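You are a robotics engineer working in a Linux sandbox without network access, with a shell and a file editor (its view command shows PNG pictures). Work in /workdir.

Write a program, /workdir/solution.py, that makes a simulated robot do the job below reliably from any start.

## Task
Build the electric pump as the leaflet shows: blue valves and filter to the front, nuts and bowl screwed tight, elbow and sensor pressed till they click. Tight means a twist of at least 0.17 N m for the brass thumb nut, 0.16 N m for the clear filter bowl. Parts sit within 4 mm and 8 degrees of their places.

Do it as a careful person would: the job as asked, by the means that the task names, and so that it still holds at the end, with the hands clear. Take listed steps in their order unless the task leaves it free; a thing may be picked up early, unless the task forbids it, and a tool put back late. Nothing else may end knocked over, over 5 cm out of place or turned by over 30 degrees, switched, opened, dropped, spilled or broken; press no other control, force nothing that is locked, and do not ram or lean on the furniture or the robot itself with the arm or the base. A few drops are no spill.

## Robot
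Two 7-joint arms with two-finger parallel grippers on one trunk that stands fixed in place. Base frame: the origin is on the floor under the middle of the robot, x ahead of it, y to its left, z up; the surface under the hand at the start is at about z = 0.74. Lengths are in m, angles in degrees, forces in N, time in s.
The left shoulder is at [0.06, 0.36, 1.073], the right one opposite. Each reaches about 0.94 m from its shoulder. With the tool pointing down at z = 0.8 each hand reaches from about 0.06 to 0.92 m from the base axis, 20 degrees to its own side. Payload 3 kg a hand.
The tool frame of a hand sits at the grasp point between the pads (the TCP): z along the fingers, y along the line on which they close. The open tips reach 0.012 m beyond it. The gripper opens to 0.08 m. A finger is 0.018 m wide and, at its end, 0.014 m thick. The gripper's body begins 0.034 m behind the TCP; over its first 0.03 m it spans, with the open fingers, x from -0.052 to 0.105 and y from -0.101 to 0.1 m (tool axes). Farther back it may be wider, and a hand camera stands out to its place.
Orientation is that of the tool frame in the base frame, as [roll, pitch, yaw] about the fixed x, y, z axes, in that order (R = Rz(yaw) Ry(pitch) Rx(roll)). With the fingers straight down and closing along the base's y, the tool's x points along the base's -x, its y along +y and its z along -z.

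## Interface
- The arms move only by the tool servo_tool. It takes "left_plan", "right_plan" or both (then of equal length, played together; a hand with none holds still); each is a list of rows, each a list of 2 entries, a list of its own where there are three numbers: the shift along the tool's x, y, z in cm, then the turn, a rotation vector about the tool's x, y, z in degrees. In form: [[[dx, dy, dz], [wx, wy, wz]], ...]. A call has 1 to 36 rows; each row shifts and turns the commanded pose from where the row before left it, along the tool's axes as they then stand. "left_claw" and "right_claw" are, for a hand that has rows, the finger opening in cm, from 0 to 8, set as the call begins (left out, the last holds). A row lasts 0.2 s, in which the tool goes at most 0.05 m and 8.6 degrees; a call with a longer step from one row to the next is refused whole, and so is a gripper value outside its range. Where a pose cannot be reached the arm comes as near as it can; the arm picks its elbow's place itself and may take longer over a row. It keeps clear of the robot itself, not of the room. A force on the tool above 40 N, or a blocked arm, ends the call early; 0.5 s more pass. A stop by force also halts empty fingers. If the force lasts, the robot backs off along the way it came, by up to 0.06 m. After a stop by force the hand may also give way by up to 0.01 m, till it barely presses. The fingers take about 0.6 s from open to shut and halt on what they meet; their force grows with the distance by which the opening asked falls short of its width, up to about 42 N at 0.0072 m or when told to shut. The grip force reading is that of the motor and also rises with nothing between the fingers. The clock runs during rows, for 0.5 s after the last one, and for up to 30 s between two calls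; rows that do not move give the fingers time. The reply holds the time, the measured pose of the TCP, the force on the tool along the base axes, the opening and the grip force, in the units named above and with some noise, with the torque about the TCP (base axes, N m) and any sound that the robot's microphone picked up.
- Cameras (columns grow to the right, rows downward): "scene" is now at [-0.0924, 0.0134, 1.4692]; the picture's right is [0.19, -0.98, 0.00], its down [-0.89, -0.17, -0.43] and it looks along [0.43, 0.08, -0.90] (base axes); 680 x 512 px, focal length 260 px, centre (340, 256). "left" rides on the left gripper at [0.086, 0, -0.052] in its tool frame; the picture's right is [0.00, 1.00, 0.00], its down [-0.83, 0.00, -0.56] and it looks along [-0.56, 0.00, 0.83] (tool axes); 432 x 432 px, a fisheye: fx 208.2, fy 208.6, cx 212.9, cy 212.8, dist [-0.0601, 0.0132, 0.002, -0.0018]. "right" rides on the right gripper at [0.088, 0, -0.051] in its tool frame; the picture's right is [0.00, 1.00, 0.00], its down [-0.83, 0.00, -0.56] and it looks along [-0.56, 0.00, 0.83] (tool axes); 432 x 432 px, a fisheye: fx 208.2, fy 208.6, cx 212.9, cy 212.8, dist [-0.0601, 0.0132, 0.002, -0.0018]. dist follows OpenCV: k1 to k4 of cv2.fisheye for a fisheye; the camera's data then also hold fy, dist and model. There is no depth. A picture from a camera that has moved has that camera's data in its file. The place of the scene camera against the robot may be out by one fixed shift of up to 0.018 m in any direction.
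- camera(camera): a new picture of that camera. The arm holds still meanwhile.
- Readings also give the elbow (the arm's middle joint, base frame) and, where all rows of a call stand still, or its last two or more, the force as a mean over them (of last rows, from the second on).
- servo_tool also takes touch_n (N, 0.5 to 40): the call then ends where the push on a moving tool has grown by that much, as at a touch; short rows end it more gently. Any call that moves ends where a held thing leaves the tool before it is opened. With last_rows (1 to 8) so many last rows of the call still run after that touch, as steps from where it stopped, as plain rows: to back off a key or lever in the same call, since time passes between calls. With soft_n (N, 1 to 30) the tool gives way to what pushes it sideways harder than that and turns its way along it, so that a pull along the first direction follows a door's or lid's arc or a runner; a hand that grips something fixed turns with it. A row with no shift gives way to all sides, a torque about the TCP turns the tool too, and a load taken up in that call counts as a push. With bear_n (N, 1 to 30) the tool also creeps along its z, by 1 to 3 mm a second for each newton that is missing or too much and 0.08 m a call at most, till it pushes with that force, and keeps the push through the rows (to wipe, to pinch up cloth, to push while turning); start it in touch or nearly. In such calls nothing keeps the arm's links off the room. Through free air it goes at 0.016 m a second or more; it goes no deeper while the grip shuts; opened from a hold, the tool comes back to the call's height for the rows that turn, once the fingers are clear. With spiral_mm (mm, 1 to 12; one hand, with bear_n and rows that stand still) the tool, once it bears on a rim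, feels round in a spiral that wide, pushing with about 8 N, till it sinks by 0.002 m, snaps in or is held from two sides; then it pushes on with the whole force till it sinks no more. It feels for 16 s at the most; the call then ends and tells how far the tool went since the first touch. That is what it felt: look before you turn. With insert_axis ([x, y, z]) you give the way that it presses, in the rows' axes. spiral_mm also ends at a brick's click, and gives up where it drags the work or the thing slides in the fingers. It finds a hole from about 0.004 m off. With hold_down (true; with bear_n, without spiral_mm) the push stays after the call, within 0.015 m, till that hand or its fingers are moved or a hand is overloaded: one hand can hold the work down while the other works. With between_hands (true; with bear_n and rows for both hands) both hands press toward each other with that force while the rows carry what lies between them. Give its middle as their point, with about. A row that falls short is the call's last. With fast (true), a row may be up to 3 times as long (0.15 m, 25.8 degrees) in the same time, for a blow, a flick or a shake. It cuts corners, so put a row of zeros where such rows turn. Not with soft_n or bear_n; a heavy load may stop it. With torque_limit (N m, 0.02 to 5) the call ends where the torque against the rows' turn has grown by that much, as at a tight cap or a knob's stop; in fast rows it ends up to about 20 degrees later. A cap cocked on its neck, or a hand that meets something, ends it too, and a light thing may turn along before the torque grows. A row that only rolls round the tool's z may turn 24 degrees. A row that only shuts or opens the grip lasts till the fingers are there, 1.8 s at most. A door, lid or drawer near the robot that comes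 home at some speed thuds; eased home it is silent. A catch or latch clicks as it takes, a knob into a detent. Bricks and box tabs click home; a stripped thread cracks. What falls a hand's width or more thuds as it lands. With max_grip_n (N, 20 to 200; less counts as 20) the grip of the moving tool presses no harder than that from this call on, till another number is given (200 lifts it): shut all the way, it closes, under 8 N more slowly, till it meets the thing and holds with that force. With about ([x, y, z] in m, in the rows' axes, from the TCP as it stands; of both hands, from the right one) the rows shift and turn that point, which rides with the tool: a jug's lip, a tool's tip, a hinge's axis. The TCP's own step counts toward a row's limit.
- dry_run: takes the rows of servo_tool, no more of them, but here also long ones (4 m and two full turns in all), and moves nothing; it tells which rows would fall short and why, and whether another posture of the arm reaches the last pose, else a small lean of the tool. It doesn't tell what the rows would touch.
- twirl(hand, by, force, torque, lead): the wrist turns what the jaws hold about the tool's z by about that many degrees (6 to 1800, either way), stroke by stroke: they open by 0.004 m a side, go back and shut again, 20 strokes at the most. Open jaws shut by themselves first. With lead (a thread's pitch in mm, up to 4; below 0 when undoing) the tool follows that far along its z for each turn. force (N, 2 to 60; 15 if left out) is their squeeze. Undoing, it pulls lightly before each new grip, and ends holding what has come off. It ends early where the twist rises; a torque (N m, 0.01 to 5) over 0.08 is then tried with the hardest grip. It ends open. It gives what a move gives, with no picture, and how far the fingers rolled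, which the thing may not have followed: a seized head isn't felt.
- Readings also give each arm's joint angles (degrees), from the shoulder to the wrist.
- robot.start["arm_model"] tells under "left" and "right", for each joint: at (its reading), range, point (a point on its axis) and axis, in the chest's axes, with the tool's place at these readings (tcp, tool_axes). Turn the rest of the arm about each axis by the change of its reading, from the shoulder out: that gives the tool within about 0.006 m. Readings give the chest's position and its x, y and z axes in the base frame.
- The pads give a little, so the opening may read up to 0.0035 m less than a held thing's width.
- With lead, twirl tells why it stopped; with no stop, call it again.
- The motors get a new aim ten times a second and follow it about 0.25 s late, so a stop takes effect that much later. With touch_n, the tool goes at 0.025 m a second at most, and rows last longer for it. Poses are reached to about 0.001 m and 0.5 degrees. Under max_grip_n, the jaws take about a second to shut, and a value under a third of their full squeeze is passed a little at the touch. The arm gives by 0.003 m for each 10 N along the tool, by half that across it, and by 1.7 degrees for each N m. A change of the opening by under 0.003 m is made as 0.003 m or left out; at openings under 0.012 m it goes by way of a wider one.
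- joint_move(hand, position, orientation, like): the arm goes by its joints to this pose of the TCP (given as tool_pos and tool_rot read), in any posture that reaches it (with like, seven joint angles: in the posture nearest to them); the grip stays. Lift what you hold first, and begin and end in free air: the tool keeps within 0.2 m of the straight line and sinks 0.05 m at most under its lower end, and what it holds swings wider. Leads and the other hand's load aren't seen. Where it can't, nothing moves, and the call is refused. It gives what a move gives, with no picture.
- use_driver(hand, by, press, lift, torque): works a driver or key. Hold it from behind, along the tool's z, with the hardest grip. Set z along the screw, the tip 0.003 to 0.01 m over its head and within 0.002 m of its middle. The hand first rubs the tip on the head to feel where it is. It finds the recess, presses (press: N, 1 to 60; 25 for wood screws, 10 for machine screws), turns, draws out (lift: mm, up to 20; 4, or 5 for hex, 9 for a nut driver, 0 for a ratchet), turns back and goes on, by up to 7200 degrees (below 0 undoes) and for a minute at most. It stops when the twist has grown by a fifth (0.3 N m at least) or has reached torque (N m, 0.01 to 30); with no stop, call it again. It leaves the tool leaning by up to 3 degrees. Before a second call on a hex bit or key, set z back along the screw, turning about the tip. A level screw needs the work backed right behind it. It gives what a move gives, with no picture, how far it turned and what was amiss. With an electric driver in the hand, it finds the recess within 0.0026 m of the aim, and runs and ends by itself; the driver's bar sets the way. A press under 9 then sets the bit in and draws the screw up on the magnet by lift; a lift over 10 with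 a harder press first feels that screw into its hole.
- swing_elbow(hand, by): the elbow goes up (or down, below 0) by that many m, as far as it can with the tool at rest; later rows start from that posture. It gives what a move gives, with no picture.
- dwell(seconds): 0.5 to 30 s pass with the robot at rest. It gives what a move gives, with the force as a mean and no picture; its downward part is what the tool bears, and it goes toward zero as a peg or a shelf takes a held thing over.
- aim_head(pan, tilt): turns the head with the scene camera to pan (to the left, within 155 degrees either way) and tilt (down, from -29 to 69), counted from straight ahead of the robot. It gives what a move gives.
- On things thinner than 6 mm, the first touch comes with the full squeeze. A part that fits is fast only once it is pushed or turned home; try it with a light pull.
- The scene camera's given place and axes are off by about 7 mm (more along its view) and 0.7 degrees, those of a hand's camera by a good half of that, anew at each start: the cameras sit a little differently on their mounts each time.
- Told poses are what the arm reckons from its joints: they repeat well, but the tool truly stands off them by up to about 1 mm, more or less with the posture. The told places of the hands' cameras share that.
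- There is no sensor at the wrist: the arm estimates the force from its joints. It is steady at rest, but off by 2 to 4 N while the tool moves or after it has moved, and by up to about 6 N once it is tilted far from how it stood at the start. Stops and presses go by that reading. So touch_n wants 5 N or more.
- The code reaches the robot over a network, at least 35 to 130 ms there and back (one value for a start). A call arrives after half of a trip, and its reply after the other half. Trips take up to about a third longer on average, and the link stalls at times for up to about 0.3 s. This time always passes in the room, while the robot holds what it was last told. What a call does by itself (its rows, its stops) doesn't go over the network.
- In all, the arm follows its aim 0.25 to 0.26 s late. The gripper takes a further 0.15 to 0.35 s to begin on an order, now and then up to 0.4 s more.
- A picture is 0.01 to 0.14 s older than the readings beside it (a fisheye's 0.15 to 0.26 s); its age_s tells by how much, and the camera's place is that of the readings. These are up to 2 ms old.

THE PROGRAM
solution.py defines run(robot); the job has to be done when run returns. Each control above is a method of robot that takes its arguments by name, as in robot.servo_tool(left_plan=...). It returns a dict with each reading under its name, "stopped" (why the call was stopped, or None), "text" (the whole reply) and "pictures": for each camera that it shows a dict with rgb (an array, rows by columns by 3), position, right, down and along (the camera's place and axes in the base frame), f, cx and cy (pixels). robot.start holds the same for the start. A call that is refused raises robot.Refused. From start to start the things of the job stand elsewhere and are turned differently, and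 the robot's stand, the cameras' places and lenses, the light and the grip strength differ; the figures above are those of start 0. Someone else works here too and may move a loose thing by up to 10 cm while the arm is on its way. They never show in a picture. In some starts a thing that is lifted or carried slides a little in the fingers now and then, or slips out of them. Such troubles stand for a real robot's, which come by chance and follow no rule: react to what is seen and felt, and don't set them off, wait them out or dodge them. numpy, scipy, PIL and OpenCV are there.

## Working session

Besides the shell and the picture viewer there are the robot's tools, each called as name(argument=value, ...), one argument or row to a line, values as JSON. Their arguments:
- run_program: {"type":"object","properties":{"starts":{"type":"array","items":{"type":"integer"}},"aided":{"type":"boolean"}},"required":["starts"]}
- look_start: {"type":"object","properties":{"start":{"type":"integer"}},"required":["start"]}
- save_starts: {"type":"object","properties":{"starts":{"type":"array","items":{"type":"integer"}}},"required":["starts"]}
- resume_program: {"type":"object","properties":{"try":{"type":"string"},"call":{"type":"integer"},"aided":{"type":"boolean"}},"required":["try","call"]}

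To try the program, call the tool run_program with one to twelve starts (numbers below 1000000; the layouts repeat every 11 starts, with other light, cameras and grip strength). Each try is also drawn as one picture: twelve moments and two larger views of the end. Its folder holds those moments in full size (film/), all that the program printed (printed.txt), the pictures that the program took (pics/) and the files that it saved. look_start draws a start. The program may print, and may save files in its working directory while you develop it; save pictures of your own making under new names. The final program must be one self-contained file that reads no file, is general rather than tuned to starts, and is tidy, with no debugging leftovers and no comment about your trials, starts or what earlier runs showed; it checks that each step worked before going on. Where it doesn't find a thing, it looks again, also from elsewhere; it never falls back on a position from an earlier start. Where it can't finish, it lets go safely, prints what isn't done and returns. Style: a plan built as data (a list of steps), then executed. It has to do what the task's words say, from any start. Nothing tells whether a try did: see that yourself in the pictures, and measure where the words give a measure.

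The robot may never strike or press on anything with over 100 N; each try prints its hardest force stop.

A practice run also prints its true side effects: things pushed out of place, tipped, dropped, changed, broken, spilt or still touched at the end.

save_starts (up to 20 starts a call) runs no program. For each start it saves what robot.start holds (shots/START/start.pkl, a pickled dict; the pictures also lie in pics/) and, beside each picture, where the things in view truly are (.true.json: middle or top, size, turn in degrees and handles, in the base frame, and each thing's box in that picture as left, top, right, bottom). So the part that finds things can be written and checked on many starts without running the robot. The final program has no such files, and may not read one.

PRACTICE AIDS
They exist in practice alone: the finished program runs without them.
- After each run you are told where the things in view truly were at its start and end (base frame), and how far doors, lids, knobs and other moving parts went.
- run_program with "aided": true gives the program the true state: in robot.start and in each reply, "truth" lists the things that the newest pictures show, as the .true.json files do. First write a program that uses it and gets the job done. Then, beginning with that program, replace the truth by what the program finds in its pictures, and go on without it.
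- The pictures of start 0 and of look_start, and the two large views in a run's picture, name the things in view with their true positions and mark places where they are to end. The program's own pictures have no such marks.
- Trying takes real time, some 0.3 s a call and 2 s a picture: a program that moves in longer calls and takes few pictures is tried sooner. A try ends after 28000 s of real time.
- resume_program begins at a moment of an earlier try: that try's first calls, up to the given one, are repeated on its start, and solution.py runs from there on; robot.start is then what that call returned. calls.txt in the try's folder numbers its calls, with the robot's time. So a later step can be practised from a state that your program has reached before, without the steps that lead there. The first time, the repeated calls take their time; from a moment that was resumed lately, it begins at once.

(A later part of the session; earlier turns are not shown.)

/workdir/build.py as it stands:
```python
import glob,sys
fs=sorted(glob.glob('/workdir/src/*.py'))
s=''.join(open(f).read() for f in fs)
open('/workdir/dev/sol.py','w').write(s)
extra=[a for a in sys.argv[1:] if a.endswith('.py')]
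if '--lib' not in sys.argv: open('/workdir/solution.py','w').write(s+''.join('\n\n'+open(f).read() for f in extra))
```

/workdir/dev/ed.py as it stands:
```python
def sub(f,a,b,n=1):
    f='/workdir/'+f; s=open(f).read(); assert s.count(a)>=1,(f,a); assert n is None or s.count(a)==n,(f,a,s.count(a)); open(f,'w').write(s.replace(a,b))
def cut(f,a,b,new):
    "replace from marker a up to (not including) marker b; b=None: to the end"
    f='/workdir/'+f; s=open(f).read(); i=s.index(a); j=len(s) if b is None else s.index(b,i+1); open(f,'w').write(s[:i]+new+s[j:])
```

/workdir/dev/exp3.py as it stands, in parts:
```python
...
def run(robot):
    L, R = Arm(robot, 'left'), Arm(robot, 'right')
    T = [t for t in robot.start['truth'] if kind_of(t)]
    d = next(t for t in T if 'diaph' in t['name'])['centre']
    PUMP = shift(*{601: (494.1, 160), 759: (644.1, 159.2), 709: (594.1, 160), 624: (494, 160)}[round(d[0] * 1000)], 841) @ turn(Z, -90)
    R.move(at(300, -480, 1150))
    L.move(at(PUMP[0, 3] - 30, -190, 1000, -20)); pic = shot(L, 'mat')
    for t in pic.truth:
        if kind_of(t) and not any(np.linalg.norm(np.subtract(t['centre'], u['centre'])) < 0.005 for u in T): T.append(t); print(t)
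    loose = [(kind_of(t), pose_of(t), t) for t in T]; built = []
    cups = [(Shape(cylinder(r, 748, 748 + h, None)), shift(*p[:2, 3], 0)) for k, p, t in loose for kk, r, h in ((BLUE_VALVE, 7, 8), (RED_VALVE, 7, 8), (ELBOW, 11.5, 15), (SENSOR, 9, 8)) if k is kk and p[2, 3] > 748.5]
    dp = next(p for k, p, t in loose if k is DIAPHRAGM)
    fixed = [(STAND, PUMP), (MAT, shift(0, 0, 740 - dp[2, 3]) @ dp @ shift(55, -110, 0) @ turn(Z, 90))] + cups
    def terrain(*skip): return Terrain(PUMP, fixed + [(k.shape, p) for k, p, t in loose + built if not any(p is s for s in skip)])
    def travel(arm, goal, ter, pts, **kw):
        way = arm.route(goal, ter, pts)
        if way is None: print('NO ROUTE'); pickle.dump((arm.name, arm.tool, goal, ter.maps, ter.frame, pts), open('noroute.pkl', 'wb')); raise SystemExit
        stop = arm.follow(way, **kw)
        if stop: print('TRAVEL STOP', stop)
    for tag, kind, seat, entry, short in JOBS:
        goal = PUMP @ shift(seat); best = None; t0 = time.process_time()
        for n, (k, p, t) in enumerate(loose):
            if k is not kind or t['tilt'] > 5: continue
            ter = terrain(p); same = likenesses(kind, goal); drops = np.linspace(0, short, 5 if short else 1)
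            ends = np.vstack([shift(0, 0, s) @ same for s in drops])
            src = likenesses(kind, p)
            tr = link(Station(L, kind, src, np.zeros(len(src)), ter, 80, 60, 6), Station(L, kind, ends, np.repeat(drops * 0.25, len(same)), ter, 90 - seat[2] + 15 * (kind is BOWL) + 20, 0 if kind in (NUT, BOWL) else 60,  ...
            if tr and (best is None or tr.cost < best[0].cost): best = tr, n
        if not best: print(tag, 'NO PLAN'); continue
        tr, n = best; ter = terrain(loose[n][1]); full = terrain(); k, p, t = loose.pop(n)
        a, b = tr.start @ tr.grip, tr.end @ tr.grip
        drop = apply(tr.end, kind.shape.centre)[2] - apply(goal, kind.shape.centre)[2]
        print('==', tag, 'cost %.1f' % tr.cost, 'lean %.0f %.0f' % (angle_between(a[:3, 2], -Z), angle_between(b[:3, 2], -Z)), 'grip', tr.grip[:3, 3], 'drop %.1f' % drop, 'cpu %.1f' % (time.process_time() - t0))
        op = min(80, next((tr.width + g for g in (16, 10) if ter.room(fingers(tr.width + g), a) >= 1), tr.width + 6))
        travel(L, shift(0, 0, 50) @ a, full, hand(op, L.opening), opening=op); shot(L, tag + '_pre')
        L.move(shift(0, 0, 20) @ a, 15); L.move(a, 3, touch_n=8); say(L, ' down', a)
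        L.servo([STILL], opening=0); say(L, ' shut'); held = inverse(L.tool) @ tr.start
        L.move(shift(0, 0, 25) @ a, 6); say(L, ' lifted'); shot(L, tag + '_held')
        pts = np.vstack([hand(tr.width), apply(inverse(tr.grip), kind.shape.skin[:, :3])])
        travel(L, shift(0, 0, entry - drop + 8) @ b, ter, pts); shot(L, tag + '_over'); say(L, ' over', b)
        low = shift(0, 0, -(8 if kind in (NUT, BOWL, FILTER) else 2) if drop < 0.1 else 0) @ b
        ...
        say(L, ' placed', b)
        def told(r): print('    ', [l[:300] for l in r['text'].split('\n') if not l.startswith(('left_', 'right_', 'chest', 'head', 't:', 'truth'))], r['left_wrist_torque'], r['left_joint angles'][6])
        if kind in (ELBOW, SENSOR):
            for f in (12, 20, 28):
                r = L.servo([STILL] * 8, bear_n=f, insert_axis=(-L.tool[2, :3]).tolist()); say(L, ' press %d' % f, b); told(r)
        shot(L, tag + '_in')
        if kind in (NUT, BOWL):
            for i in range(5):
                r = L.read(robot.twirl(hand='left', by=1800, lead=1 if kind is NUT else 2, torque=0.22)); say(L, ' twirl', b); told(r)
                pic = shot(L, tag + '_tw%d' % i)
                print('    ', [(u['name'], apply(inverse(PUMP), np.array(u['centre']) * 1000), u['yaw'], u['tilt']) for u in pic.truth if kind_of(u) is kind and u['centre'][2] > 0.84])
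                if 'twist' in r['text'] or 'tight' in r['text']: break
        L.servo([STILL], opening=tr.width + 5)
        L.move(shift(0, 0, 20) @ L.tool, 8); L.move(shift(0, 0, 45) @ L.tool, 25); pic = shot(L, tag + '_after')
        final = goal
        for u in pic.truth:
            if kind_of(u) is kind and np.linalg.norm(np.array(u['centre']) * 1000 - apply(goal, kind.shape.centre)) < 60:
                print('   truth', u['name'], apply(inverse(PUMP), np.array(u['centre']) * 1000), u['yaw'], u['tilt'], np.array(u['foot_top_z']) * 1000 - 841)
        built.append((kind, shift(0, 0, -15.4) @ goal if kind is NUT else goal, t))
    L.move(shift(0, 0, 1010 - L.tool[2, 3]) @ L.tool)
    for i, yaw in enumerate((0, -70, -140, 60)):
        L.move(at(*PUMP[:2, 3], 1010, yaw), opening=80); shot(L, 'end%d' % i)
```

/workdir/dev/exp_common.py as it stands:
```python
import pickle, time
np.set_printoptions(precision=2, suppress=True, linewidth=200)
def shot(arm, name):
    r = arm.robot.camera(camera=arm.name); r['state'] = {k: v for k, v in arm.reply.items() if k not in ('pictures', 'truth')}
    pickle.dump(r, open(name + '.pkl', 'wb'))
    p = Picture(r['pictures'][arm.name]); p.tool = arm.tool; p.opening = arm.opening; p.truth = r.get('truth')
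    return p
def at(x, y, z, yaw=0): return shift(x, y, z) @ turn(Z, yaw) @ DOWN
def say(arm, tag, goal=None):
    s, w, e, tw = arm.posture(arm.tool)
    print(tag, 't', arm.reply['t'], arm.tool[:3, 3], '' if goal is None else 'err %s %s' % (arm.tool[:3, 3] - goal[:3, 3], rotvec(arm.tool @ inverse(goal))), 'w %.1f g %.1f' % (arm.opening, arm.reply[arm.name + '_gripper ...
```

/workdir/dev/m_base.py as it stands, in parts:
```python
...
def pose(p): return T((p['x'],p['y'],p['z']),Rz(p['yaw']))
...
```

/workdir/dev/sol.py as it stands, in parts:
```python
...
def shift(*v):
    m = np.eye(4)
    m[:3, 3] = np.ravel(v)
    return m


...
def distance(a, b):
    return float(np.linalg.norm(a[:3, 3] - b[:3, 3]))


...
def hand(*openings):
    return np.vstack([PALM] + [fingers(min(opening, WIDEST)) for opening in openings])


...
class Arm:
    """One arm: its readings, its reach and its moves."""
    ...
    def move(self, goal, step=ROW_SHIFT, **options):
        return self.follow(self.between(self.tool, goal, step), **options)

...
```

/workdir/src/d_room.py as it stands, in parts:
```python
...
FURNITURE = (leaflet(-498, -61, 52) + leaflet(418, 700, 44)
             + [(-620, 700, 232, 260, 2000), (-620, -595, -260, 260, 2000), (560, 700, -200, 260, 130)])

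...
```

```bash
cd /workdir/dev; python3 - <<'EOF'
from ed import *
f='dev/exp3.py'
sub(f,"    L, R = Arm(robot, 'left'), Arm(robot, 'right')\n","    L, R = ARMS = Arm(robot, 'left'), Arm(robot, 'right')\n")
sub(f,"        for n, (k, p, t) in enumerate(loose):\n","        for (n, (k, p, t)), L in itertools.product(enumerate(loose), ARMS):\n")
sub(f,"        tr, n = best; ter","        tr, n = best; L = tr.arm; R = ARMS[L.name == 'left']; park = at(300, 480 if R.name == 'left' else -480, 1150)\n        if distance(R.tool, park) > 10: travel(R, park, terrain(), hand(R.opening))\n        ter")
sub(f,"print('==', tag,","print('==', tag, L.name,")
sub(f,"r['left_wrist_torque'], r['left_joint angles'][6])","r[L.name + '_wrist_torque'], L.joints[6])")
sub(f,"hand='left'","hand=L.name")
sub(f,"    L.move(shift(0, 0, 1010 - L.tool[2, 3]) @ L.tool)\n","    L.move(shift(0, 0, 1010 - L.tool[2, 3]) @ L.tool)\n    if L.name == 'right': L.move(at(300, -480, 1150)); L = ARMS[0]\n")
sub(f,"609: (594","609: (594") if 0 else None
sub(f,"624: (494, 160)","624: (494, 160), 609: (494.1, 160)")
EOF
cd ..; python3 build.py dev/exp_common.py dev/exp3.py;  python3 dev/mock.py 7 2>&1 | grep -v -e truth -e '^ ' > /tmp/a &  python3 dev/mock.py 10 2>&1 | grep -v -e truth -e '^ ' | head -40; wait; cat /tmp/a
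```

```text
== hub left cost 3.1 lean 0 0 grip [ 0.    0.   17.05] drop 0.0 cpu 6.8
== bea left cost 4.7 lean 0 0 grip [ 0.    0.   15.71] drop 0.0 cpu 5.9
== hou left cost 10.9 lean 20 20 grip [-8.97  0.   20.98] drop 4.0 cpu 4.3
dia NO PLAN
== pi0 right cost 5.4 lean 10 10 grip [ 3.52  0.   17.15] drop 0.0 cpu 2.2
pi1 NO PLAN
== pla right cost 3.0 lean 0 0 grip [ 0.    0.   19.64] drop 0.0 cpu 0.9
== va0 left cost 3.4 lean 0 0 grip [ 0.    0.   21.58] drop 0.0 cpu 1.9
== va1 right cost 4.1 lean 0 0 grip [ 0.    0.   21.58] drop 0.0 cpu 0.9
== va2 left cost 3.4 lean 0 0 grip [ 0.    0.   21.58] drop 0.0 cpu 2.6
== va3 left cost 5.5 lean 0 0 grip [ 0.    0.   21.58] drop 0.0 cpu 2.3
== hea left cost 4.0 lean 20 20 grip [34.97  0.   21.06] drop 0.0 cpu 2.9
== nu0 left cost 2.2 lean 0 0 grip [ 0.   0.  17.2] drop 0.0 cpu 1.8
== nu1 left cost 2.2 lean 0 0 grip [ 0.   0.  17.2] drop 0.0 cpu 0.5
== fil left cost 1.9 lean 0 0 grip [ 0.    0.   34.46] drop 0.0 cpu 2.8
== bow right cost 4.5 lean 0 0 grip [-6.    0.   34.11] drop 0.0 cpu 2.0
elb NO PLAN
sen NO PLAN
== hub right cost 8.5 lean 40 40 grip [ 1.93  0.   18.5 ] drop 0.0 cpu 8.6
== bea right cost 4.7 lean 0 0 grip [ 0.    0.   15.71] drop 0.0 cpu 10.9
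== hou right cost 6.6 lean 10 10 grip [-0.52  0.   21.11] drop 12.0 cpu 3.7
== dia left cost 5.0 lean 10 10 grip [ 0.52 -0.   11.75] drop 4.0 cpu 3.0
== pi0 left cost 5.0 lean 0 0 grip [ 0.   0.  19.4] drop 0.0 cpu 1.2
pi1 NO PLAN
== pla left cost 6.4 lean 10 10 grip [ 9.48  0.   22.17] drop 0.0 cpu 0.8
== va0 left cost 3.4 lean 0 0 grip [ 0.    0.   21.58] drop 0.0 cpu 2.6
== va1 left cost 4.3 lean 0 0 grip [ 0.    0.   21.58] drop 0.0 cpu 1.2
== va2 left cost 3.8 lean 0 0 grip [ 0.    0.   21.58] drop 0.0 cpu 2.6
== va3 left cost 5.5 lean 0 0 grip [ 0.    0.   21.58] drop 0.0 cpu 2.2
== hea left cost 2.9 lean 10 10 grip [36.52  0.   18.41] drop 0.0 cpu 2.5
== nu0 left cost 2.2 lean 0 0 grip [ 0.   0.  17.2] drop 0.0 cpu 1.6
== nu1 left cost 2.2 lean 0 0 grip [ 0.   0.  17.2] drop 0.0 cpu 0.7
== fil left cost 1.9 lean 0 0 grip [ 0.    0.   34.46] drop 0.0 cpu 2.8
== bow left cost 3.1 lean 0 0 grip [ 0.    0.   36.84] drop 0.0 cpu 2.0
elb NO PLAN
sen NO PLAN
```

```bash
cd /workdir; sed -i 's/(-620, 700, 232, 260, 2000)/(-620, 700, 238, 260, 2000)/' src/d_room.py; python3 build.py dev/exp_common.py dev/exp3.py
```

```text
(no output)
```

run_program(
  starts=[7,10,4],
  aided=true,
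)

```text
start 7: the program ran to its end; ended at 922 s after 273 calls; force stops 0; side effects: none; picture: runs/011_start7/film.png
truly, at the start (base frame, m): brass drive hub middle [0.5, 0.29, 0.748], turned 127.0 degrees; steel bearing middle [0.368, 0.223, 0.745], turned -115.0 degrees; grey drive housing middle [0.347, 0.33, 0.75], turned -104.0 degrees; black diaphragm middle [0.601, -0.022, 0.758], turned -83.0 degrees; orange piston middle [0.592, 0.168, 0.747], turned 127.0 degrees; orange piston middle [0.453, -0.025, 0.755], turned 152.0 degrees; cream valve plate middle [0.465, 0.394, 0.749], turned -107.0 degrees; blue inlet valve middle [0.368, -0.009, 0.758], turned -83.0 degrees; blue inlet valve middle [0.381, -0.118, 0.758], turned -83.0 degrees; red outlet valve middle [0.374, -0.063, 0.758], turned -83.0 degrees; red outlet valve middle [0.385, -0.155, 0.757], turned 114.0 degrees; black pump head middle [0.419, 0.575, 0.756], turned -6.0 degrees; gauze filter middle [0.587, -0.119, 0.766], turned -83.0 degrees; brass thumb nut middle [0.452, -0.125, 0.755], turned 137.0 degrees; brass thumb nut middle [0.508, -0.129, 0.755], turned -83.0 degrees; clear filter bowl middle [0.62, -0.181, 0.766], turned -83.0 degrees
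truly, at the end (base frame, m): grey drive housing middle [0.494, 0.159, 0.851], turned -89.0 degrees; black diaphragm middle [0.494, 0.16, 0.863], turned -90.0 degrees; orange piston middle [0.592, 0.168, 0.747], turned 127.0 degrees; cream valve plate middle [0.495, 0.159, 0.875], turned -90.0 degrees; black pump head middle [0.488, 0.161, 0.9], turned -90.0 degrees; gauze filter middle [0.446, 0.161, 0.92], turned -90.0 degrees; brass thumb nut middle [0.494, 0.202, 0.911], turned 140.0 degrees; brass thumb nut middle [0.494, 0.118, 0.911], turned -118.0 degrees; clear filter bowl middle [0.447, 0.161, 0.926], turned -112.0 degrees; white hose elbow middle [0.451, -0.211, 0.769], turned -83.0 degrees; green pressure sensor middle [0.515, -0.193, 0.762], turned -83.0 degrees; electric pump leaflet middle [0.638, 0.43, 0.873], turned -90.0 degrees; large draining board middle [0.498, -0.095, 0.751], turned -83.0 degrees; black ribbed grip middle [0.374, -0.51, 0.75], turned -90.0 degrees; white pump barrel middle [0.464, -0.58, 0.785], turned -90.0 degrees; chrome spout middle [0.43, -0.42, 0.758], turned -90.0 degrees
hand): it sank and bears again, or is held from two sides; the commanded pose is now the measured one
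     ['the left tool went since the first touch: [-0.0017, -0.0015, 0.0004]', 'stopped in row 2 (left hand): it sank and bears again, or is held from two sides; the commanded pose is now the measured one']
 placed t 807.5 [445.3 159.3 936.6] err [-0.8  -0.7   6.14] [ 0.  -0.5  1.1] w 24.5 g 35.6 F [2.6 1.2 0.7] stopped in row 3 (left hand): the force on the tool changed by as much as was asked; the commanded pose now lies on the row's line, as far along as the tool got
   truth gauze filter [ -1.  -48.1  79. ] -90.0 0 [61. 97.]
== bow left cost 1.6 lean 0 0 grip [ 0.    0.   28.65] drop 0.0 cpu 1.8
 down t 819.9 [ 620.2 -181.   777. ] err [0.2 0.  0. ] [-0.14  0.02  0.2 ] w 58.5 g 0.1 F [ 0.  -1.5  2.2] 
 shut t 821.6 [ 620.1 -181.1  777. ]  w 42.4 g 34.8 F [ 0.1 -1.6  2.2] 
 lifted t 823.2 [ 620.4 -180.8  802.8]  w 42.4 g 35.4 F [ 0.3 -2.2  0.3] 
 over t 828.0 [447.7 159.6 972.5] err [ 1.6  -0.4  34.85] [ 0.3  0.3 -0.1] w 42.4 g 34.9 F [ 0.5  0.  -0.1] 
 touch t 832.2 [446.7 159.2 944.2] err [ 0.6  -0.8   6.55] [ 0.3  0.3 -0.1] w 42.4 g 35.0 F [ 0.2 -1.2  1.7] stopped in row 18 (left hand): the force on the tool changed by as much as was asked; the commanded pose now lies on the row's line, as far along as the tool got
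 spiral t 839.8 [446.6 160.2 943.4] err [0.5  0.2  5.75] [ 0.1 -0.  -0.6] w 42.4 g 35.1 F [ 0.  -0.8  1.8] stopped in row 2 (left hand): it sank and bears again, or is held from two sides; the commanded pose is now the measured one
     ['the left tool went since the first touch: [0.0, 0.0008, -0.0006]', 'stopped in row 2 (left hand): it sank and bears again, or is held from two sides; the commanded pose is now the measured one']
 placed t 841.0 [446.6 160.2 943.4] err [0.5  0.2  5.75] [ 0.1 -0.1 -0.6] w 42.4 g 34.5 F [ 0.  -1.2  1.6] stopped in row 3 (left hand): the force on the tool changed by as much as was asked; the commanded pose now lies on the row's line, as far along as the tool got
 twirl t 903.6 [446.4 161.6 938.8] err [0.3  1.6  1.15] [ 0.83  0.26 63.5 ] w 64.4 g 0.0 F [-0.1 -0.2 -1. ] the twist at the wrist rose to the torque asked for
     ['fingers rolled: 689.0', 'strokes: 7', 'stopped: the twist at the wrist rose to the torque asked for'] [0.04, 0.04, -0.16] -1.1
     [('clear filter bowl', array([ -1. , -47.1,  85. ]), -112.0, 0)]
   truth clear filter bowl [ -1.  -47.1  85. ] -112.0 0 [ 67. 103.]
elb NO PLAN
sen NO PLAN

start 10: the program ran to its end; ended at 1024 s after 290 calls; force stops 0; side effects: none; picture: runs/011_start10/film.png
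truly, at the start (base frame, m): brass drive hub middle [0.317, -0.227, 0.748], turned -152.0 degrees; steel bearing middle [0.531, 0.01, 0.753], turned 106.0 degrees; grey drive housing middle [0.359, 0.169, 0.75], turned -74.0 degrees; black diaphragm middle [0.624, -0.035, 0.758], turned -91.0 degrees; orange piston middle [0.625, 0.123, 0.747], turned -10.0 degrees; orange piston middle [0.709, -0.07, 0.747], turned 114.0 degrees; cream valve plate middle [0.335, 0.319, 0.749], turned 81.0 degrees; blue inlet valve middle [0.395, 0.007, 0.758], turned -91.0 degrees; blue inlet valve middle [0.394, -0.103, 0.758], turned -91.0 degrees; red outlet valve middle [0.394, -0.048, 0.758], turned -91.0 degrees; red outlet valve middle [0.393, -0.158, 0.758], turned -91.0 degrees; black pump head middle [0.392, 0.465, 0.756], turned -168.0 degrees; gauze filter middle [0.591, -0.145, 0.766], turned 160.0 degrees; brass thumb nut middle [0.445, -0.143, 0.755], turned 96.0 degrees; brass thumb nut middle [0.519, -0.129, 0.755], turned -91.0 degrees; clear filter bowl middle [0.623, -0.195, 0.766], turned -91.0 degrees
truly, at the end (base frame, m): grey drive housing middle [0.495, 0.161, 0.851], turned -90.0 degrees; black diaphragm middle [0.494, 0.161, 0.863], turned -90.0 degrees; orange piston middle [0.625, 0.123, 0.747], turned -10.0 degrees; orange piston middle [0.709, -0.07, 0.747], turned 114.0 degrees; cream valve plate middle [0.495, 0.16, 0.875], turned -90.0 degrees; red outlet valve middle [0.395, -0.048, 0.758], turned -78.0 degrees; black pump head middle [0.488, 0.159, 0.9], turned -90.0 degrees; gauze filter middle [0.446, 0.159, 0.92], turned 163.0 degrees; brass thumb nut middle [0.494, 0.202, 0.911], turned 157.0 degrees; brass thumb nut middle [0.494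, 0.118, 0.911], turned 121.0 degrees; clear filter bowl middle [0.447, 0.159, 0.926], turned -64.0 degrees; white hose elbow middle [0.453, -0.204, 0.769], turned -90.0 degrees; green pressure sensor middle [0.518, -0.194, 0.762], turned -91.0 degrees; large draining board middle [0.514, -0.094, 0.751], turned -91.0 degrees; electric pump leaflet middle [0.607, 0.488, 0.873], turned -99.0 degrees; black ribbed grip middle [0.374, -0.51, 0.75], turned -90.0 degrees
bears again, or is held from two sides; the commanded pose is now the measured one']
 placed t 903.7 [445.5 158.6 935.7] err [-0.5  -1.4   5.24] [-1.   0.1 -0. ] w 24.2 g 31.7 F [-1.3 -0.2  0.5] stopped in row 3 (left hand): the force on the tool changed by as much as was asked; the commanded pose now lies on the row's line, as far along as the tool got
   truth gauze filter [  1. -48.  79.] 163.0 0 [61. 97.]
== bow right cost 4.5 lean 0 0 grip [-6.    0.   34.11] drop 0.0 cpu 1.4
 down t 920.5 [ 618.7 -189.6  782.4] err [-0.52  0.74 -0.06] [0.22 0.05 0.1 ] w 59.3 g 0.1 F [0.7 0.2 0.1] 
 shut t 922.2 [ 618.7 -189.9  782.3]  w 41.6 g 32.3 F [ 2.2 -1.5 -1.5] 
 lifted t 923.8 [ 618.7 -190.2  807.3]  w 41.6 g 32.1 F [ 2.2 -0.5 -3.5] 
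 over t 928.5 [441.2 163.1 977.3] err [ 0.4   0.1  34.19] [ 0.22 -0.01 -0.1 ] w 41.6 g 32.2 F [ 0.9  2.5 -0.2] 
 touch t 933.0 [440.9 162.6 948.6] err [ 0.1  -0.4   5.49] [-0.   0.  -0.1] w 41.6 g 31.9 F [ 0.   1.1 -0.3] stopped in row 19 (right hand): the force on the tool changed by as much as was asked; the commanded pose now lies on the row's line, as far along as the tool got
 spiral t 939.8 [440.8 162.6 948.6] err [-0.   -0.4   5.49] [ 0.04 -0.14 -0.3 ] w 41.6 g 31.8 F [ 0.1  0.8 -0.3] stopped in row 2 (right hand): it sank and bears again, or is held from two sides; the commanded pose is now the measured one
     ["right joints allow a turn about the tool's z of: [60.0, -300.0]", 'the right tool went since the first touch: [0.0, 0.0, -0.0001]', 'hardest press of base, trunk or arm so far: 42 N', 'stops so far: 1', 'stopped in row 2 (right hand): it sank and bears again, or is held from two sides; the commanded pose is now the measured one']
 placed t 941.1 [440.8 162.6 948.6] err [-0.   -0.4   5.49] [ 0.04 -0.14 -0.3 ] w 41.6 g 32.5 F [ 0.7  1.  -1.5] stopped in row 3 (right hand): the force on the tool changed by as much as was asked; the commanded pose now lies on the row's line, as far along as the tool got
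 twirl t 1001.5 [447.3 158.9 944.3] err [ 6.5  -4.1   1.19] [-0.08 -0.53 65.5 ] w 64.0 g 0.0 F [ 2.4  1.2 -0.8] the twist at the wrist rose to the torque asked for
     ['hardest press of base, trunk or arm so far: 42 N', 'stops so far: 1', 'fingers rolled: 712.0', 'strokes: 6', 'stopped: the twist at the wrist rose to the torque asked for'] [-0.16, 0.2, -0.01] 20.7
     [('clear filter bowl', array([  1., -47.,  85.]), -64.0, 0)]
   truth clear filter bowl [  1. -47.  85.] -64.0 0 [ 67. 103.]
elb NO PLAN
sen NO PLAN

start 4: the program ran to its end; ended at 1029 s after 284 calls; force stops 0; side effects: none; picture: runs/011_start4/film.png
truly, at the start (base frame, m): brass drive hub middle [0.845, -0.149, 0.748], turned 114.0 degrees; steel bearing middle [0.551, 0.152, 0.745], turned -22.0 degrees; grey drive housing middle [0.592, 0.45, 0.75], turned 138.0 degrees; black diaphragm middle [0.759, -0.03, 0.758], turned -90.0 degrees; orange piston middle [0.607, -0.045, 0.755], turned -34.0 degrees; orange piston middle [0.482, 0.085, 0.747], turned 170.0 degrees; cream valve plate middle [0.619, 0.29, 0.749], turned -74.0 degrees; blue inlet valve middle [0.545, 0.015, 0.757], turned 24.0 degrees; blue inlet valve middle [0.529, -0.1, 0.758], turned -90.0 degrees; red outlet valve middle [0.529, -0.045, 0.758], turned -90.0 degrees; red outlet valve middle [0.529, -0.155, 0.758], turned -90.0 degrees; black pump head middle [0.61, 0.602, 0.756], turned 12.0 degrees; gauze filter middle [0.734, -0.125, 0.766], turned -90.0 degrees; brass thumb nut middle [0.589, -0.125, 0.755], turned -90.0 degrees; brass thumb nut middle [0.654, -0.125, 0.755], turned -90.0 degrees; clear filter bowl middle [0.759, -0.19, 0.766], turned -90.0 degrees
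truly, at the end (base frame, m): brass drive hub middle [0.845, -0.149, 0.748], turned 114.0 degrees; grey drive housing middle [0.644, 0.159, 0.851], turned 90.0 degrees; black diaphragm middle [0.644, 0.159, 0.863], turned -90.0 degrees; cream valve plate middle [0.644, 0.159, 0.875], turned -90.0 degrees; blue inlet valve middle [0.455, 0.039, 0.747], turned -45.0 degrees; black pump head middle [0.638, 0.161, 0.9], turned -90.0 degrees; gauze filter middle [0.597, 0.161, 0.92], turned -50.0 degrees; brass thumb nut middle [0.644, 0.202, 0.911], turned 100.0 degrees; brass thumb nut middle [0.644, 0.118, 0.911], turned 103.0 degrees; clear filter bowl middle [0.597, 0.161, 0.926], turned -28.0 degrees; white hose elbow middle [0.589, -0.2, 0.769], turned -90.0 degrees; green pressure sensor middle [0.654, -0.19, 0.762], turned -90.0 degrees; electric pump leaflet middle [0.788, 0.43, 0.873], turned -90.0 degrees; large draining board middle [0.649, -0.09, 0.751], turned -90.0 degrees
ool's z of: [80.0, -260.0]", 'the right tool went since the first touch: [0.0015, 0.0015, 0.0]', 'stopped in row 2 (right hand): it sank and bears again, or is held from two sides; the commanded pose is now the measured one']
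 placed t 913.4 [597.5 161.4 936.2] err [1.4  2.2  5.74] [-0.75  0.27  0.4 ] w 24.8 g 34.1 F [ 1.1 -1.6 -0.5] stopped in row 3 (right hand): the force on the tool changed by as much as was asked; the commanded pose now lies on the row's line, as far along as the tool got
   truth gauze filter [ -1.8 -47.1  79. ] -50.0 0 [61. 97.]
== bow right cost 1.6 lean 0 0 grip [ 0.    0.   28.65] drop 0.0 cpu 0.9
 down t 925.1 [ 758.7 -190.   777. ] err [-0.3  0.   0. ] [-0.07  0.39  0.1 ] w 58.8 g 0.0 F [1.9 0.  0.2] 
 shut t 926.8 [ 758.7 -190.1  776.8]  w 41.8 g 34.3 F [2.1 0.  0.4] 
 lifted t 928.3 [ 758.6 -189.8  802.7]  w 41.8 g 34.1 F [ 1.1 -0.8 -3.4] 
 over t 932.5 [598.  159.8 971.3] err [ 1.9   0.6  33.65] [-0.06  0.13 -0.3 ] w 41.8 g 34.5 F [ 0.9 -1.3  0. ] 
 touch t 936.2 [597.1 160.4 945.1] err [1.   1.2  7.45] [ 0.28 -0.1  -0.3 ] w 41.5 g 33.0 F [ 3.4  0.9 -2.1] stopped in row 15 (right hand): the force on the tool changed by as much as was asked; the commanded pose now lies on the row's line, as far along as the tool got
 spiral t 945.2 [597.2 160.4 944.9] err [1.1  1.2  7.25] [-0.09  0.04 -1.1 ] w 41.5 g 32.9 F [-2.8 -4.1 -2.2] stopped in row 2 (right hand): it sank and bears again, or is held from two sides; the commanded pose is now the measured one
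     ["right joints allow a turn about the tool's z of: [80.0, -260.0]", 'the right tool went since the first touch: [0.0001, 0.0, -0.0001]', 'stopped in row 2 (right hand): it sank and bears again, or is held from two sides; the commanded pose is now the measured one']
 placed t 946.3 [597.1 160.4 944.9] err [1.   1.2  7.25] [-0.09  0.04 -1.1 ] w 41.5 g 32.9 F [-1.1 -2.8 -1.5] stopped in row 3 (right hand): the force on the tool changed by as much as was asked; the commanded pose now lies on the row's line, as far along as the tool got
 twirl t 1006.8 [596.8 160.5 939.5] err [0.7  1.3  1.85] [-0.1   0.95 65.1 ] w 63.9 g 0.0 F [ 0.1  0.  -2.1] the twist at the wrist rose to the torque asked for
     ['fingers rolled: 706.0', 'strokes: 6', 'stopped: the twist at the wrist rose to the torque asked for'] [0.12, 0.0, -0.03] -23.5
     [('clear filter bowl', array([ -1.8, -47.1,  85. ]), -28.0, 0)]
   truth clear filter bowl [ -1.8 -47.1  85. ] -28.0 0 [ 67. 103.]
elb NO PLAN
sen NO PLAN
```

```bash
cd /workdir; cat > dev/show.sh <<'EOF'
sed -e 's/stopped in row [0-9]* ([a-z]* hand): //g; s/; the commanded pose[^'"'"']*//g; s/the force on the tool changed by as much as was asked/TOUCH/; s/"[a-z]* joints allow[^"]*", //; s/np.float64//g; s/err \(\[[^]]*\]\) \[[^]]*\]/\1/; s/ t [0-9.]* \[[^]]*\]//; s/  */ /g' $1
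EOF
sh dev/show.sh runs/011_start7/printed.txt | grep -v -e lifted -e ' over' -e ' down' | cut -c1-230
```

```text
== hub right cost 8.5 lean 40 40 grip [ 1.93 0. 18.5 ] drop 0.0 cpu 8.1
 shut w 24.9 g 35.2 F [-0.5 -0.7 0.6] 
 touch [-0.97 0.2 12.9 ] w 24.9 g 34.6 F [-0.7 0.5 0.5] TOUCH's line, as far along as the tool got
 spiral [-1.67 -0.4 -1.8 ] w 24.9 g 34.7 F [0.2 1.4 1.9] it sank and bears again, or is held from two sides
 ['the right tool went since the first touch: [-0.0005, -0.0006, -0.0147]', 'it sank and bears again, or is held from two sides']
 placed [-1.67 -0.3 -1.8 ] w 24.9 g 34.8 F [0.7 1.3 1.1] 
 truth brass drive hub [ 0. -0.1 8. ] 134.0 0 [ 0. 17.]
== bea right cost 4.7 lean 0 0 grip [ 0. 0. 15.71] drop 0.0 cpu 8.4
 shut w 33.4 g 35.5 F [0. 0.6 0.6] 
 placed [-0.1 -0.3 0.89] w 33.4 g 35.5 F [-0.3 -0.7 4.5] 
 truth steel bearing [0. 0.9 9. ] 120.0 0 [ 4. 15.]
== hou right cost 6.6 lean 10 10 grip [-0.52 0. 21.11] drop 12.0 cpu 5.4
 shut w 55.5 g 34.7 F [ 0.1 -0.3 0.4] 
 placed [ 0.2 -0.68 0.19] w 55.5 g 34.7 F [ 0.6 -0.1 -0.4] 
 truth grey drive housing [ 1. -0.1 10. ] -89.0 0 [ 0. 20.]
== dia left cost 5.0 lean 10 10 grip [ 0.52 -0. 11.75] drop 4.0 cpu 2.5
 shut w 55.5 g 35.0 F [ 0.9 -0.8 1.8] 
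 placed [-0.2 -0.62 1.25] w 55.5 g 34.6 F [-0.4 1. 3.2] 
 truth black diaphragm [ 0. -0.1 22. ] -90.0 0 [20. 25.]
== pi0 left cost 5.0 lean 0 0 grip [ 0. 0. 19.4] drop 0.0 cpu 1.6
 shut w 22.2 g 35.3 F [ 1.6 -0.8 0.7] 
 touch [0.5 0.7 0.2] w 22.2 g 34.7 F [0.1 0.2 2.3] TOUCH's line, as far along as the tool got
 placed [0.5 0.7 0.2] w 22.2 g 34.7 F [0.1 0.2 2.3] TOUCH's line, as far along as the tool got
 truth orange piston [-17. -0.1 28. ] -90.0 0 [20. 35.]
pi1 NO PLAN
== pla left cost 6.4 lean 10 10 grip [ 9.48 0. 22.17] drop 0.0 cpu 1.4
 shut w 55.7 g 35.4 F [ 1.5 -0.4 3.9] 
 touch [-0.7 -0.22 0.83] w 55.7 g 35.2 F [ 0.1 -0.4 2.2] TOUCH's line, as far along as the tool got
 placed [-0.7 -0.22 0.83] w 55.7 g 35.2 F [ 0.1 -0.4 2.2] TOUCH's line, as far along as the tool got
 truth cream valve plate [ 0. -1.1 34. ] -90.0 0 [25. 43.]
== va0 left cost 3.4 lean 0 0 grip [ 0. 0. 21.58] drop 0.0 cpu 2.2
 shut w 10.6 g 35.0 F [-0.6 0.9 2.9] 
 placed [ 1.1 -0.2 -0.58] w 10.6 g 34.7 F [ 0.2 -0.4 4.6] 
 truth blue inlet valve [-16. -11.1 45. ] -90.0 0 [37. 54.]
== va1 left cost 4.3 lean 0 0 grip [ 0. 0. 21.58] drop 0.0 cpu 1.3
 shut w 10.6 g 35.0 F [ 1. -1.7 2. ] 
 touch [-0. -0.4 -0.08] w 10.6 g 35.4 F [-0.3 -1.8 2.1] TOUCH's line, as far along as the tool got
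 placed [-0. -0.4 -0.08] w 10.6 g 35.4 F [-0.3 -1.8 2.1] TOUCH's line, as far along as the tool got
 truth blue inlet valve [ 17. -12.1 45. ] -91.0 0 [37. 54.]
 truth blue inlet valve [-16. -11.1 45. ] -90.0 0 [37. 54.]
== va2 left cost 3.8 lean 0 0 grip [ 0. 0. 21.58] drop 0.0 cpu 1.6
 shut w 10.6 g 34.7 F [ 0.2 -0.1 1.1] 
 touch [-0.1 -0.4 1.52] w 10.4 g 35.5 F [0.5 0.7 2.5] TOUCH's line, as far along as the tool got
 spiral [-1.9 0.1 1.52] w 10.4 g 35.2 F [ 0.8 0.9 -0.4] it sank and bears again, or is held from two sides
 ['the left tool went since the first touch: [-0.0019, 0.0002, 0.0002]', 'it sank and bears again, or is held from two sides']
 placed [-1.9 0.1 1.42] w 10.4 g 35.0 F [ 0.2 0.6 -1.2] TOUCH's line, as far along as the tool got
 truth red outlet valve [-16. 9.9 45. ] -30.0 0 [37. 54.]
== va3 left cost 5.5 lean 0 0 grip [ 0. 0. 21.58] drop 0.0 cpu 1.5
 shut w 10.6 g 35.5 F [-0.2 -0.6 1.1] 
 touch [ 0. -0.1 5.12] w 10.6 g 35.3 F [-0.5 -0.7 1.9] TOUCH's line, as far along as the tool got
 spiral [ 0.4 0.6 -0.77] w 10.6 g 35.0 F [-0.7 0.2 4.1] it sank and bears again, or is held from two sides
 ['the left tool went since the first touch: [0.0004, 0.0006, -0.0057]', 'it sank and bears again, or is held from two sides']
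 placed [ 0.4 0.6 -0.77] w 10.6 g 34.7 F [-0.9 0.4 5.6] 
 truth red outlet valve [17. 12.9 45. ] 10.0 0 [37. 54.]
 truth red outlet valve [-15. 11.9 45. ] -32.0 0 [37. 54.]
== hea left cost 2.9 lean 10 10 grip [36.52 0. 18.41] drop 0.0 cpu 2.3
 shut w 55.9 g 34.7 F [ 1.2 -1.2 1.5] 
 touch [ 0.1 -0.18 0.19] w 55.9 g 35.0 F [-1.1 -1.5 2.8] TOUCH's line, as far along as the tool got
 placed [ 0.1 -0.18 0.19] w 55.9 g 35.0 F [-1.1 -1.5 2.8] TOUCH's line, as far along as the tool got
 truth black pump head [-1. -6.1 59. ] -90.0 0 [43. 75.]
== nu0 left cost 2.2 lean 0 0 grip [ 0. 0. 17.2] drop 0.0 cpu 1.6
 shut w 24.1 g 35.1 F [ 0.2 -3.2 1.9] 
 touch [0.4 0.3 0. ] w 24.1 g 35.1 F [-0.2 -1.3 0.2] TOUCH's line, as far along as the tool got
 placed [0.4 0.3 0. ] w 24.1 g 35.1 F [-0.2 -1.3 0.2] TOUCH's line, as far along as the tool got
 twirl [ 0.2 0.2 -2.8] w 37.8 g 0.1 F [-0.1 -1. 1. ] 
 ['fingers rolled: 830.0', 'strokes: 6'] [0.03, -0.01, -0.23] -180.4
 [('brass thumb nut', array([-42. , -0.1, 74. ]), 157.0, 0)]
 twirl [-0.4 0.4 -4.9] w 37.4 g 0.0 F [-0.8 -1.2 0.4] 
 ['fingers rolled: 900.0', 'strokes: 6'] [0.16, -0.12, -0.18] -180.9
 [('brass thumb nut', array([-42. , -0.1, 72. ]), -35.0, 0)]
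 twirl [-0.2 0.5 -7.2] w 37.2 g 0.0 F [-0.1 -1.1 2.6] the twist at the wrist rose to the torque asked for
 ['fingers rolled: 837.0', 'strokes: 7', 'stopped: the twist at the wrist rose to the torque asked for'] [0.16, 0.01, -0.02] -65.3
 [('brass thumb nut', array([-42. , -0.1, 70. ]), 140.0, 0)]
 truth brass thumb nut [-42. -0.1 70. ] 140.0 0 [63. 78.]
== nu1 left cost 2.2 lean 0 0 grip [ 0. 0. 17.2] drop 0.0 cpu 0.7
 shut w 24.1 g 34.6 F [ 0.7 -2.2 2.8] 
 placed [ 0.1 -0.3 -8.9] w 24.1 g 35.0 F [-4.5 -1.1 2.5] 
 twirl [ 0.2 0.1 -11.1] w 38.4 g 0.1 F [-0.5 0.2 0.2] 
 ['fingers rolled: 1030.0', 'strokes: 7'] [-0.02, 0.05, 0.12] -190.6
 [('brass thumb nut', array([-42. , -0.1, 70. ]), 140.0, 0), ('brass thumb nut', array([42. , -0.1, 74. ]), -41.0, 0)]
 twirl [ -0.5 0.8 -12. ] w 38.2 g 0.0 F [ 1.6 -1.6 0.4] 
 ['fingers rolled: 900.0', 'strokes: 6'] [0.22, 0.17, 0.04] -191.3
 [('brass thumb nut', array([-42. , -0.1, 70. ]), 140.0, 0), ('brass thumb nut', array([42. , -0.1, 71. ]), 143.0, 0)]
 twirl [ -0.2 0.5 -11.5] w 38.6 g 0.0 F [-0.7 -0.9 0.4] the twist at the wrist rose to the torque asked for
 ['fingers rolled: 260.0', 'strokes: 5', 'stopped: the twist at the wrist rose to the torque asked for'] [0.19, 0.14, -0.04] -42.8
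 [('brass thumb nut', array([-42. , -0.1, 70. ]), 140.0, 0), ('brass thumb nut', array([42. , -0.1, 70. ]), -118.0, 0)]
 truth brass thumb nut [42. -0.1 70. ] -118.0 0 [63. 78.]
== fil left cost 1.9 lean 0 0 grip [ 0. 0. 34.46] drop 0.0 cpu 3.7
 shut w 24.7 g 34.9 F [ 0.7 -0.8 2.5] 
 touch [1. 1.3 6.04] w 24.5 g 35.1 F [0.7 0.5 0.9] TOUCH's line, as far along as the tool got
 spiral [-0.7 -0.7 6.24] w 24.5 g 35.2 F [2.5 1.4 1. ] it sank and bears again, or is held from two sides
 ['the left tool went since the first touch: [-0.0017, -0.0015, 0.0004]', 'it sank and bears again, or is held from two sides']
 placed [-0.8 -0.7 6.14] w 24.5 g 35.6 F [2.6 1.2 0.7] TOUCH's line, as far along as the tool got
 truth gauze filter [ -1. -48.1 79. ] -90.0 0 [61. 97.]
== bow left cost 1.6 lean 0 0 grip [ 0. 0. 28.65] drop 0.0 cpu 1.8
 shut w 42.4 g 34.8 F [ 0.1 -1.6 2.2] 
 touch [ 0.6 -0.8 6.55] w 42.4 g 35.0 F [ 0.2 -1.2 1.7] TOUCH's line, as far along as the tool got
 spiral [0.5 0.2 5.75] w 42.4 g 35.1 F [ 0. -0.8 1.8] it sank and bears again, or is held from two sides
 ['the left tool went since the first touch: [0.0, 0.0008, -0.0006]', 'it sank and bears again, or is held from two sides']
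 placed [0.5 0.2 5.75] w 42.4 g 34.5 F [ 0. -1.2 1.6] TOUCH's line, as far along as the tool got
 twirl [0.3 1.6 1.15] w 64.4 g 0.0 F [-0.1 -0.2 -1. ] the twist at the wrist rose to the torque asked for
 ['fingers rolled: 689.0', 'strokes: 7', 'stopped: the twist at the wrist rose to the torque asked for'] [0.04, 0.04, -0.16] -1.1
 [('clear filter bowl', array([ -1. , -47.1, 85. ]), -112.0, 0)]
 truth clear filter bowl [ -1. -47.1 85. ] -112.0 0 [ 67. 103.]
elb NO PLAN
sen NO PLAN
```

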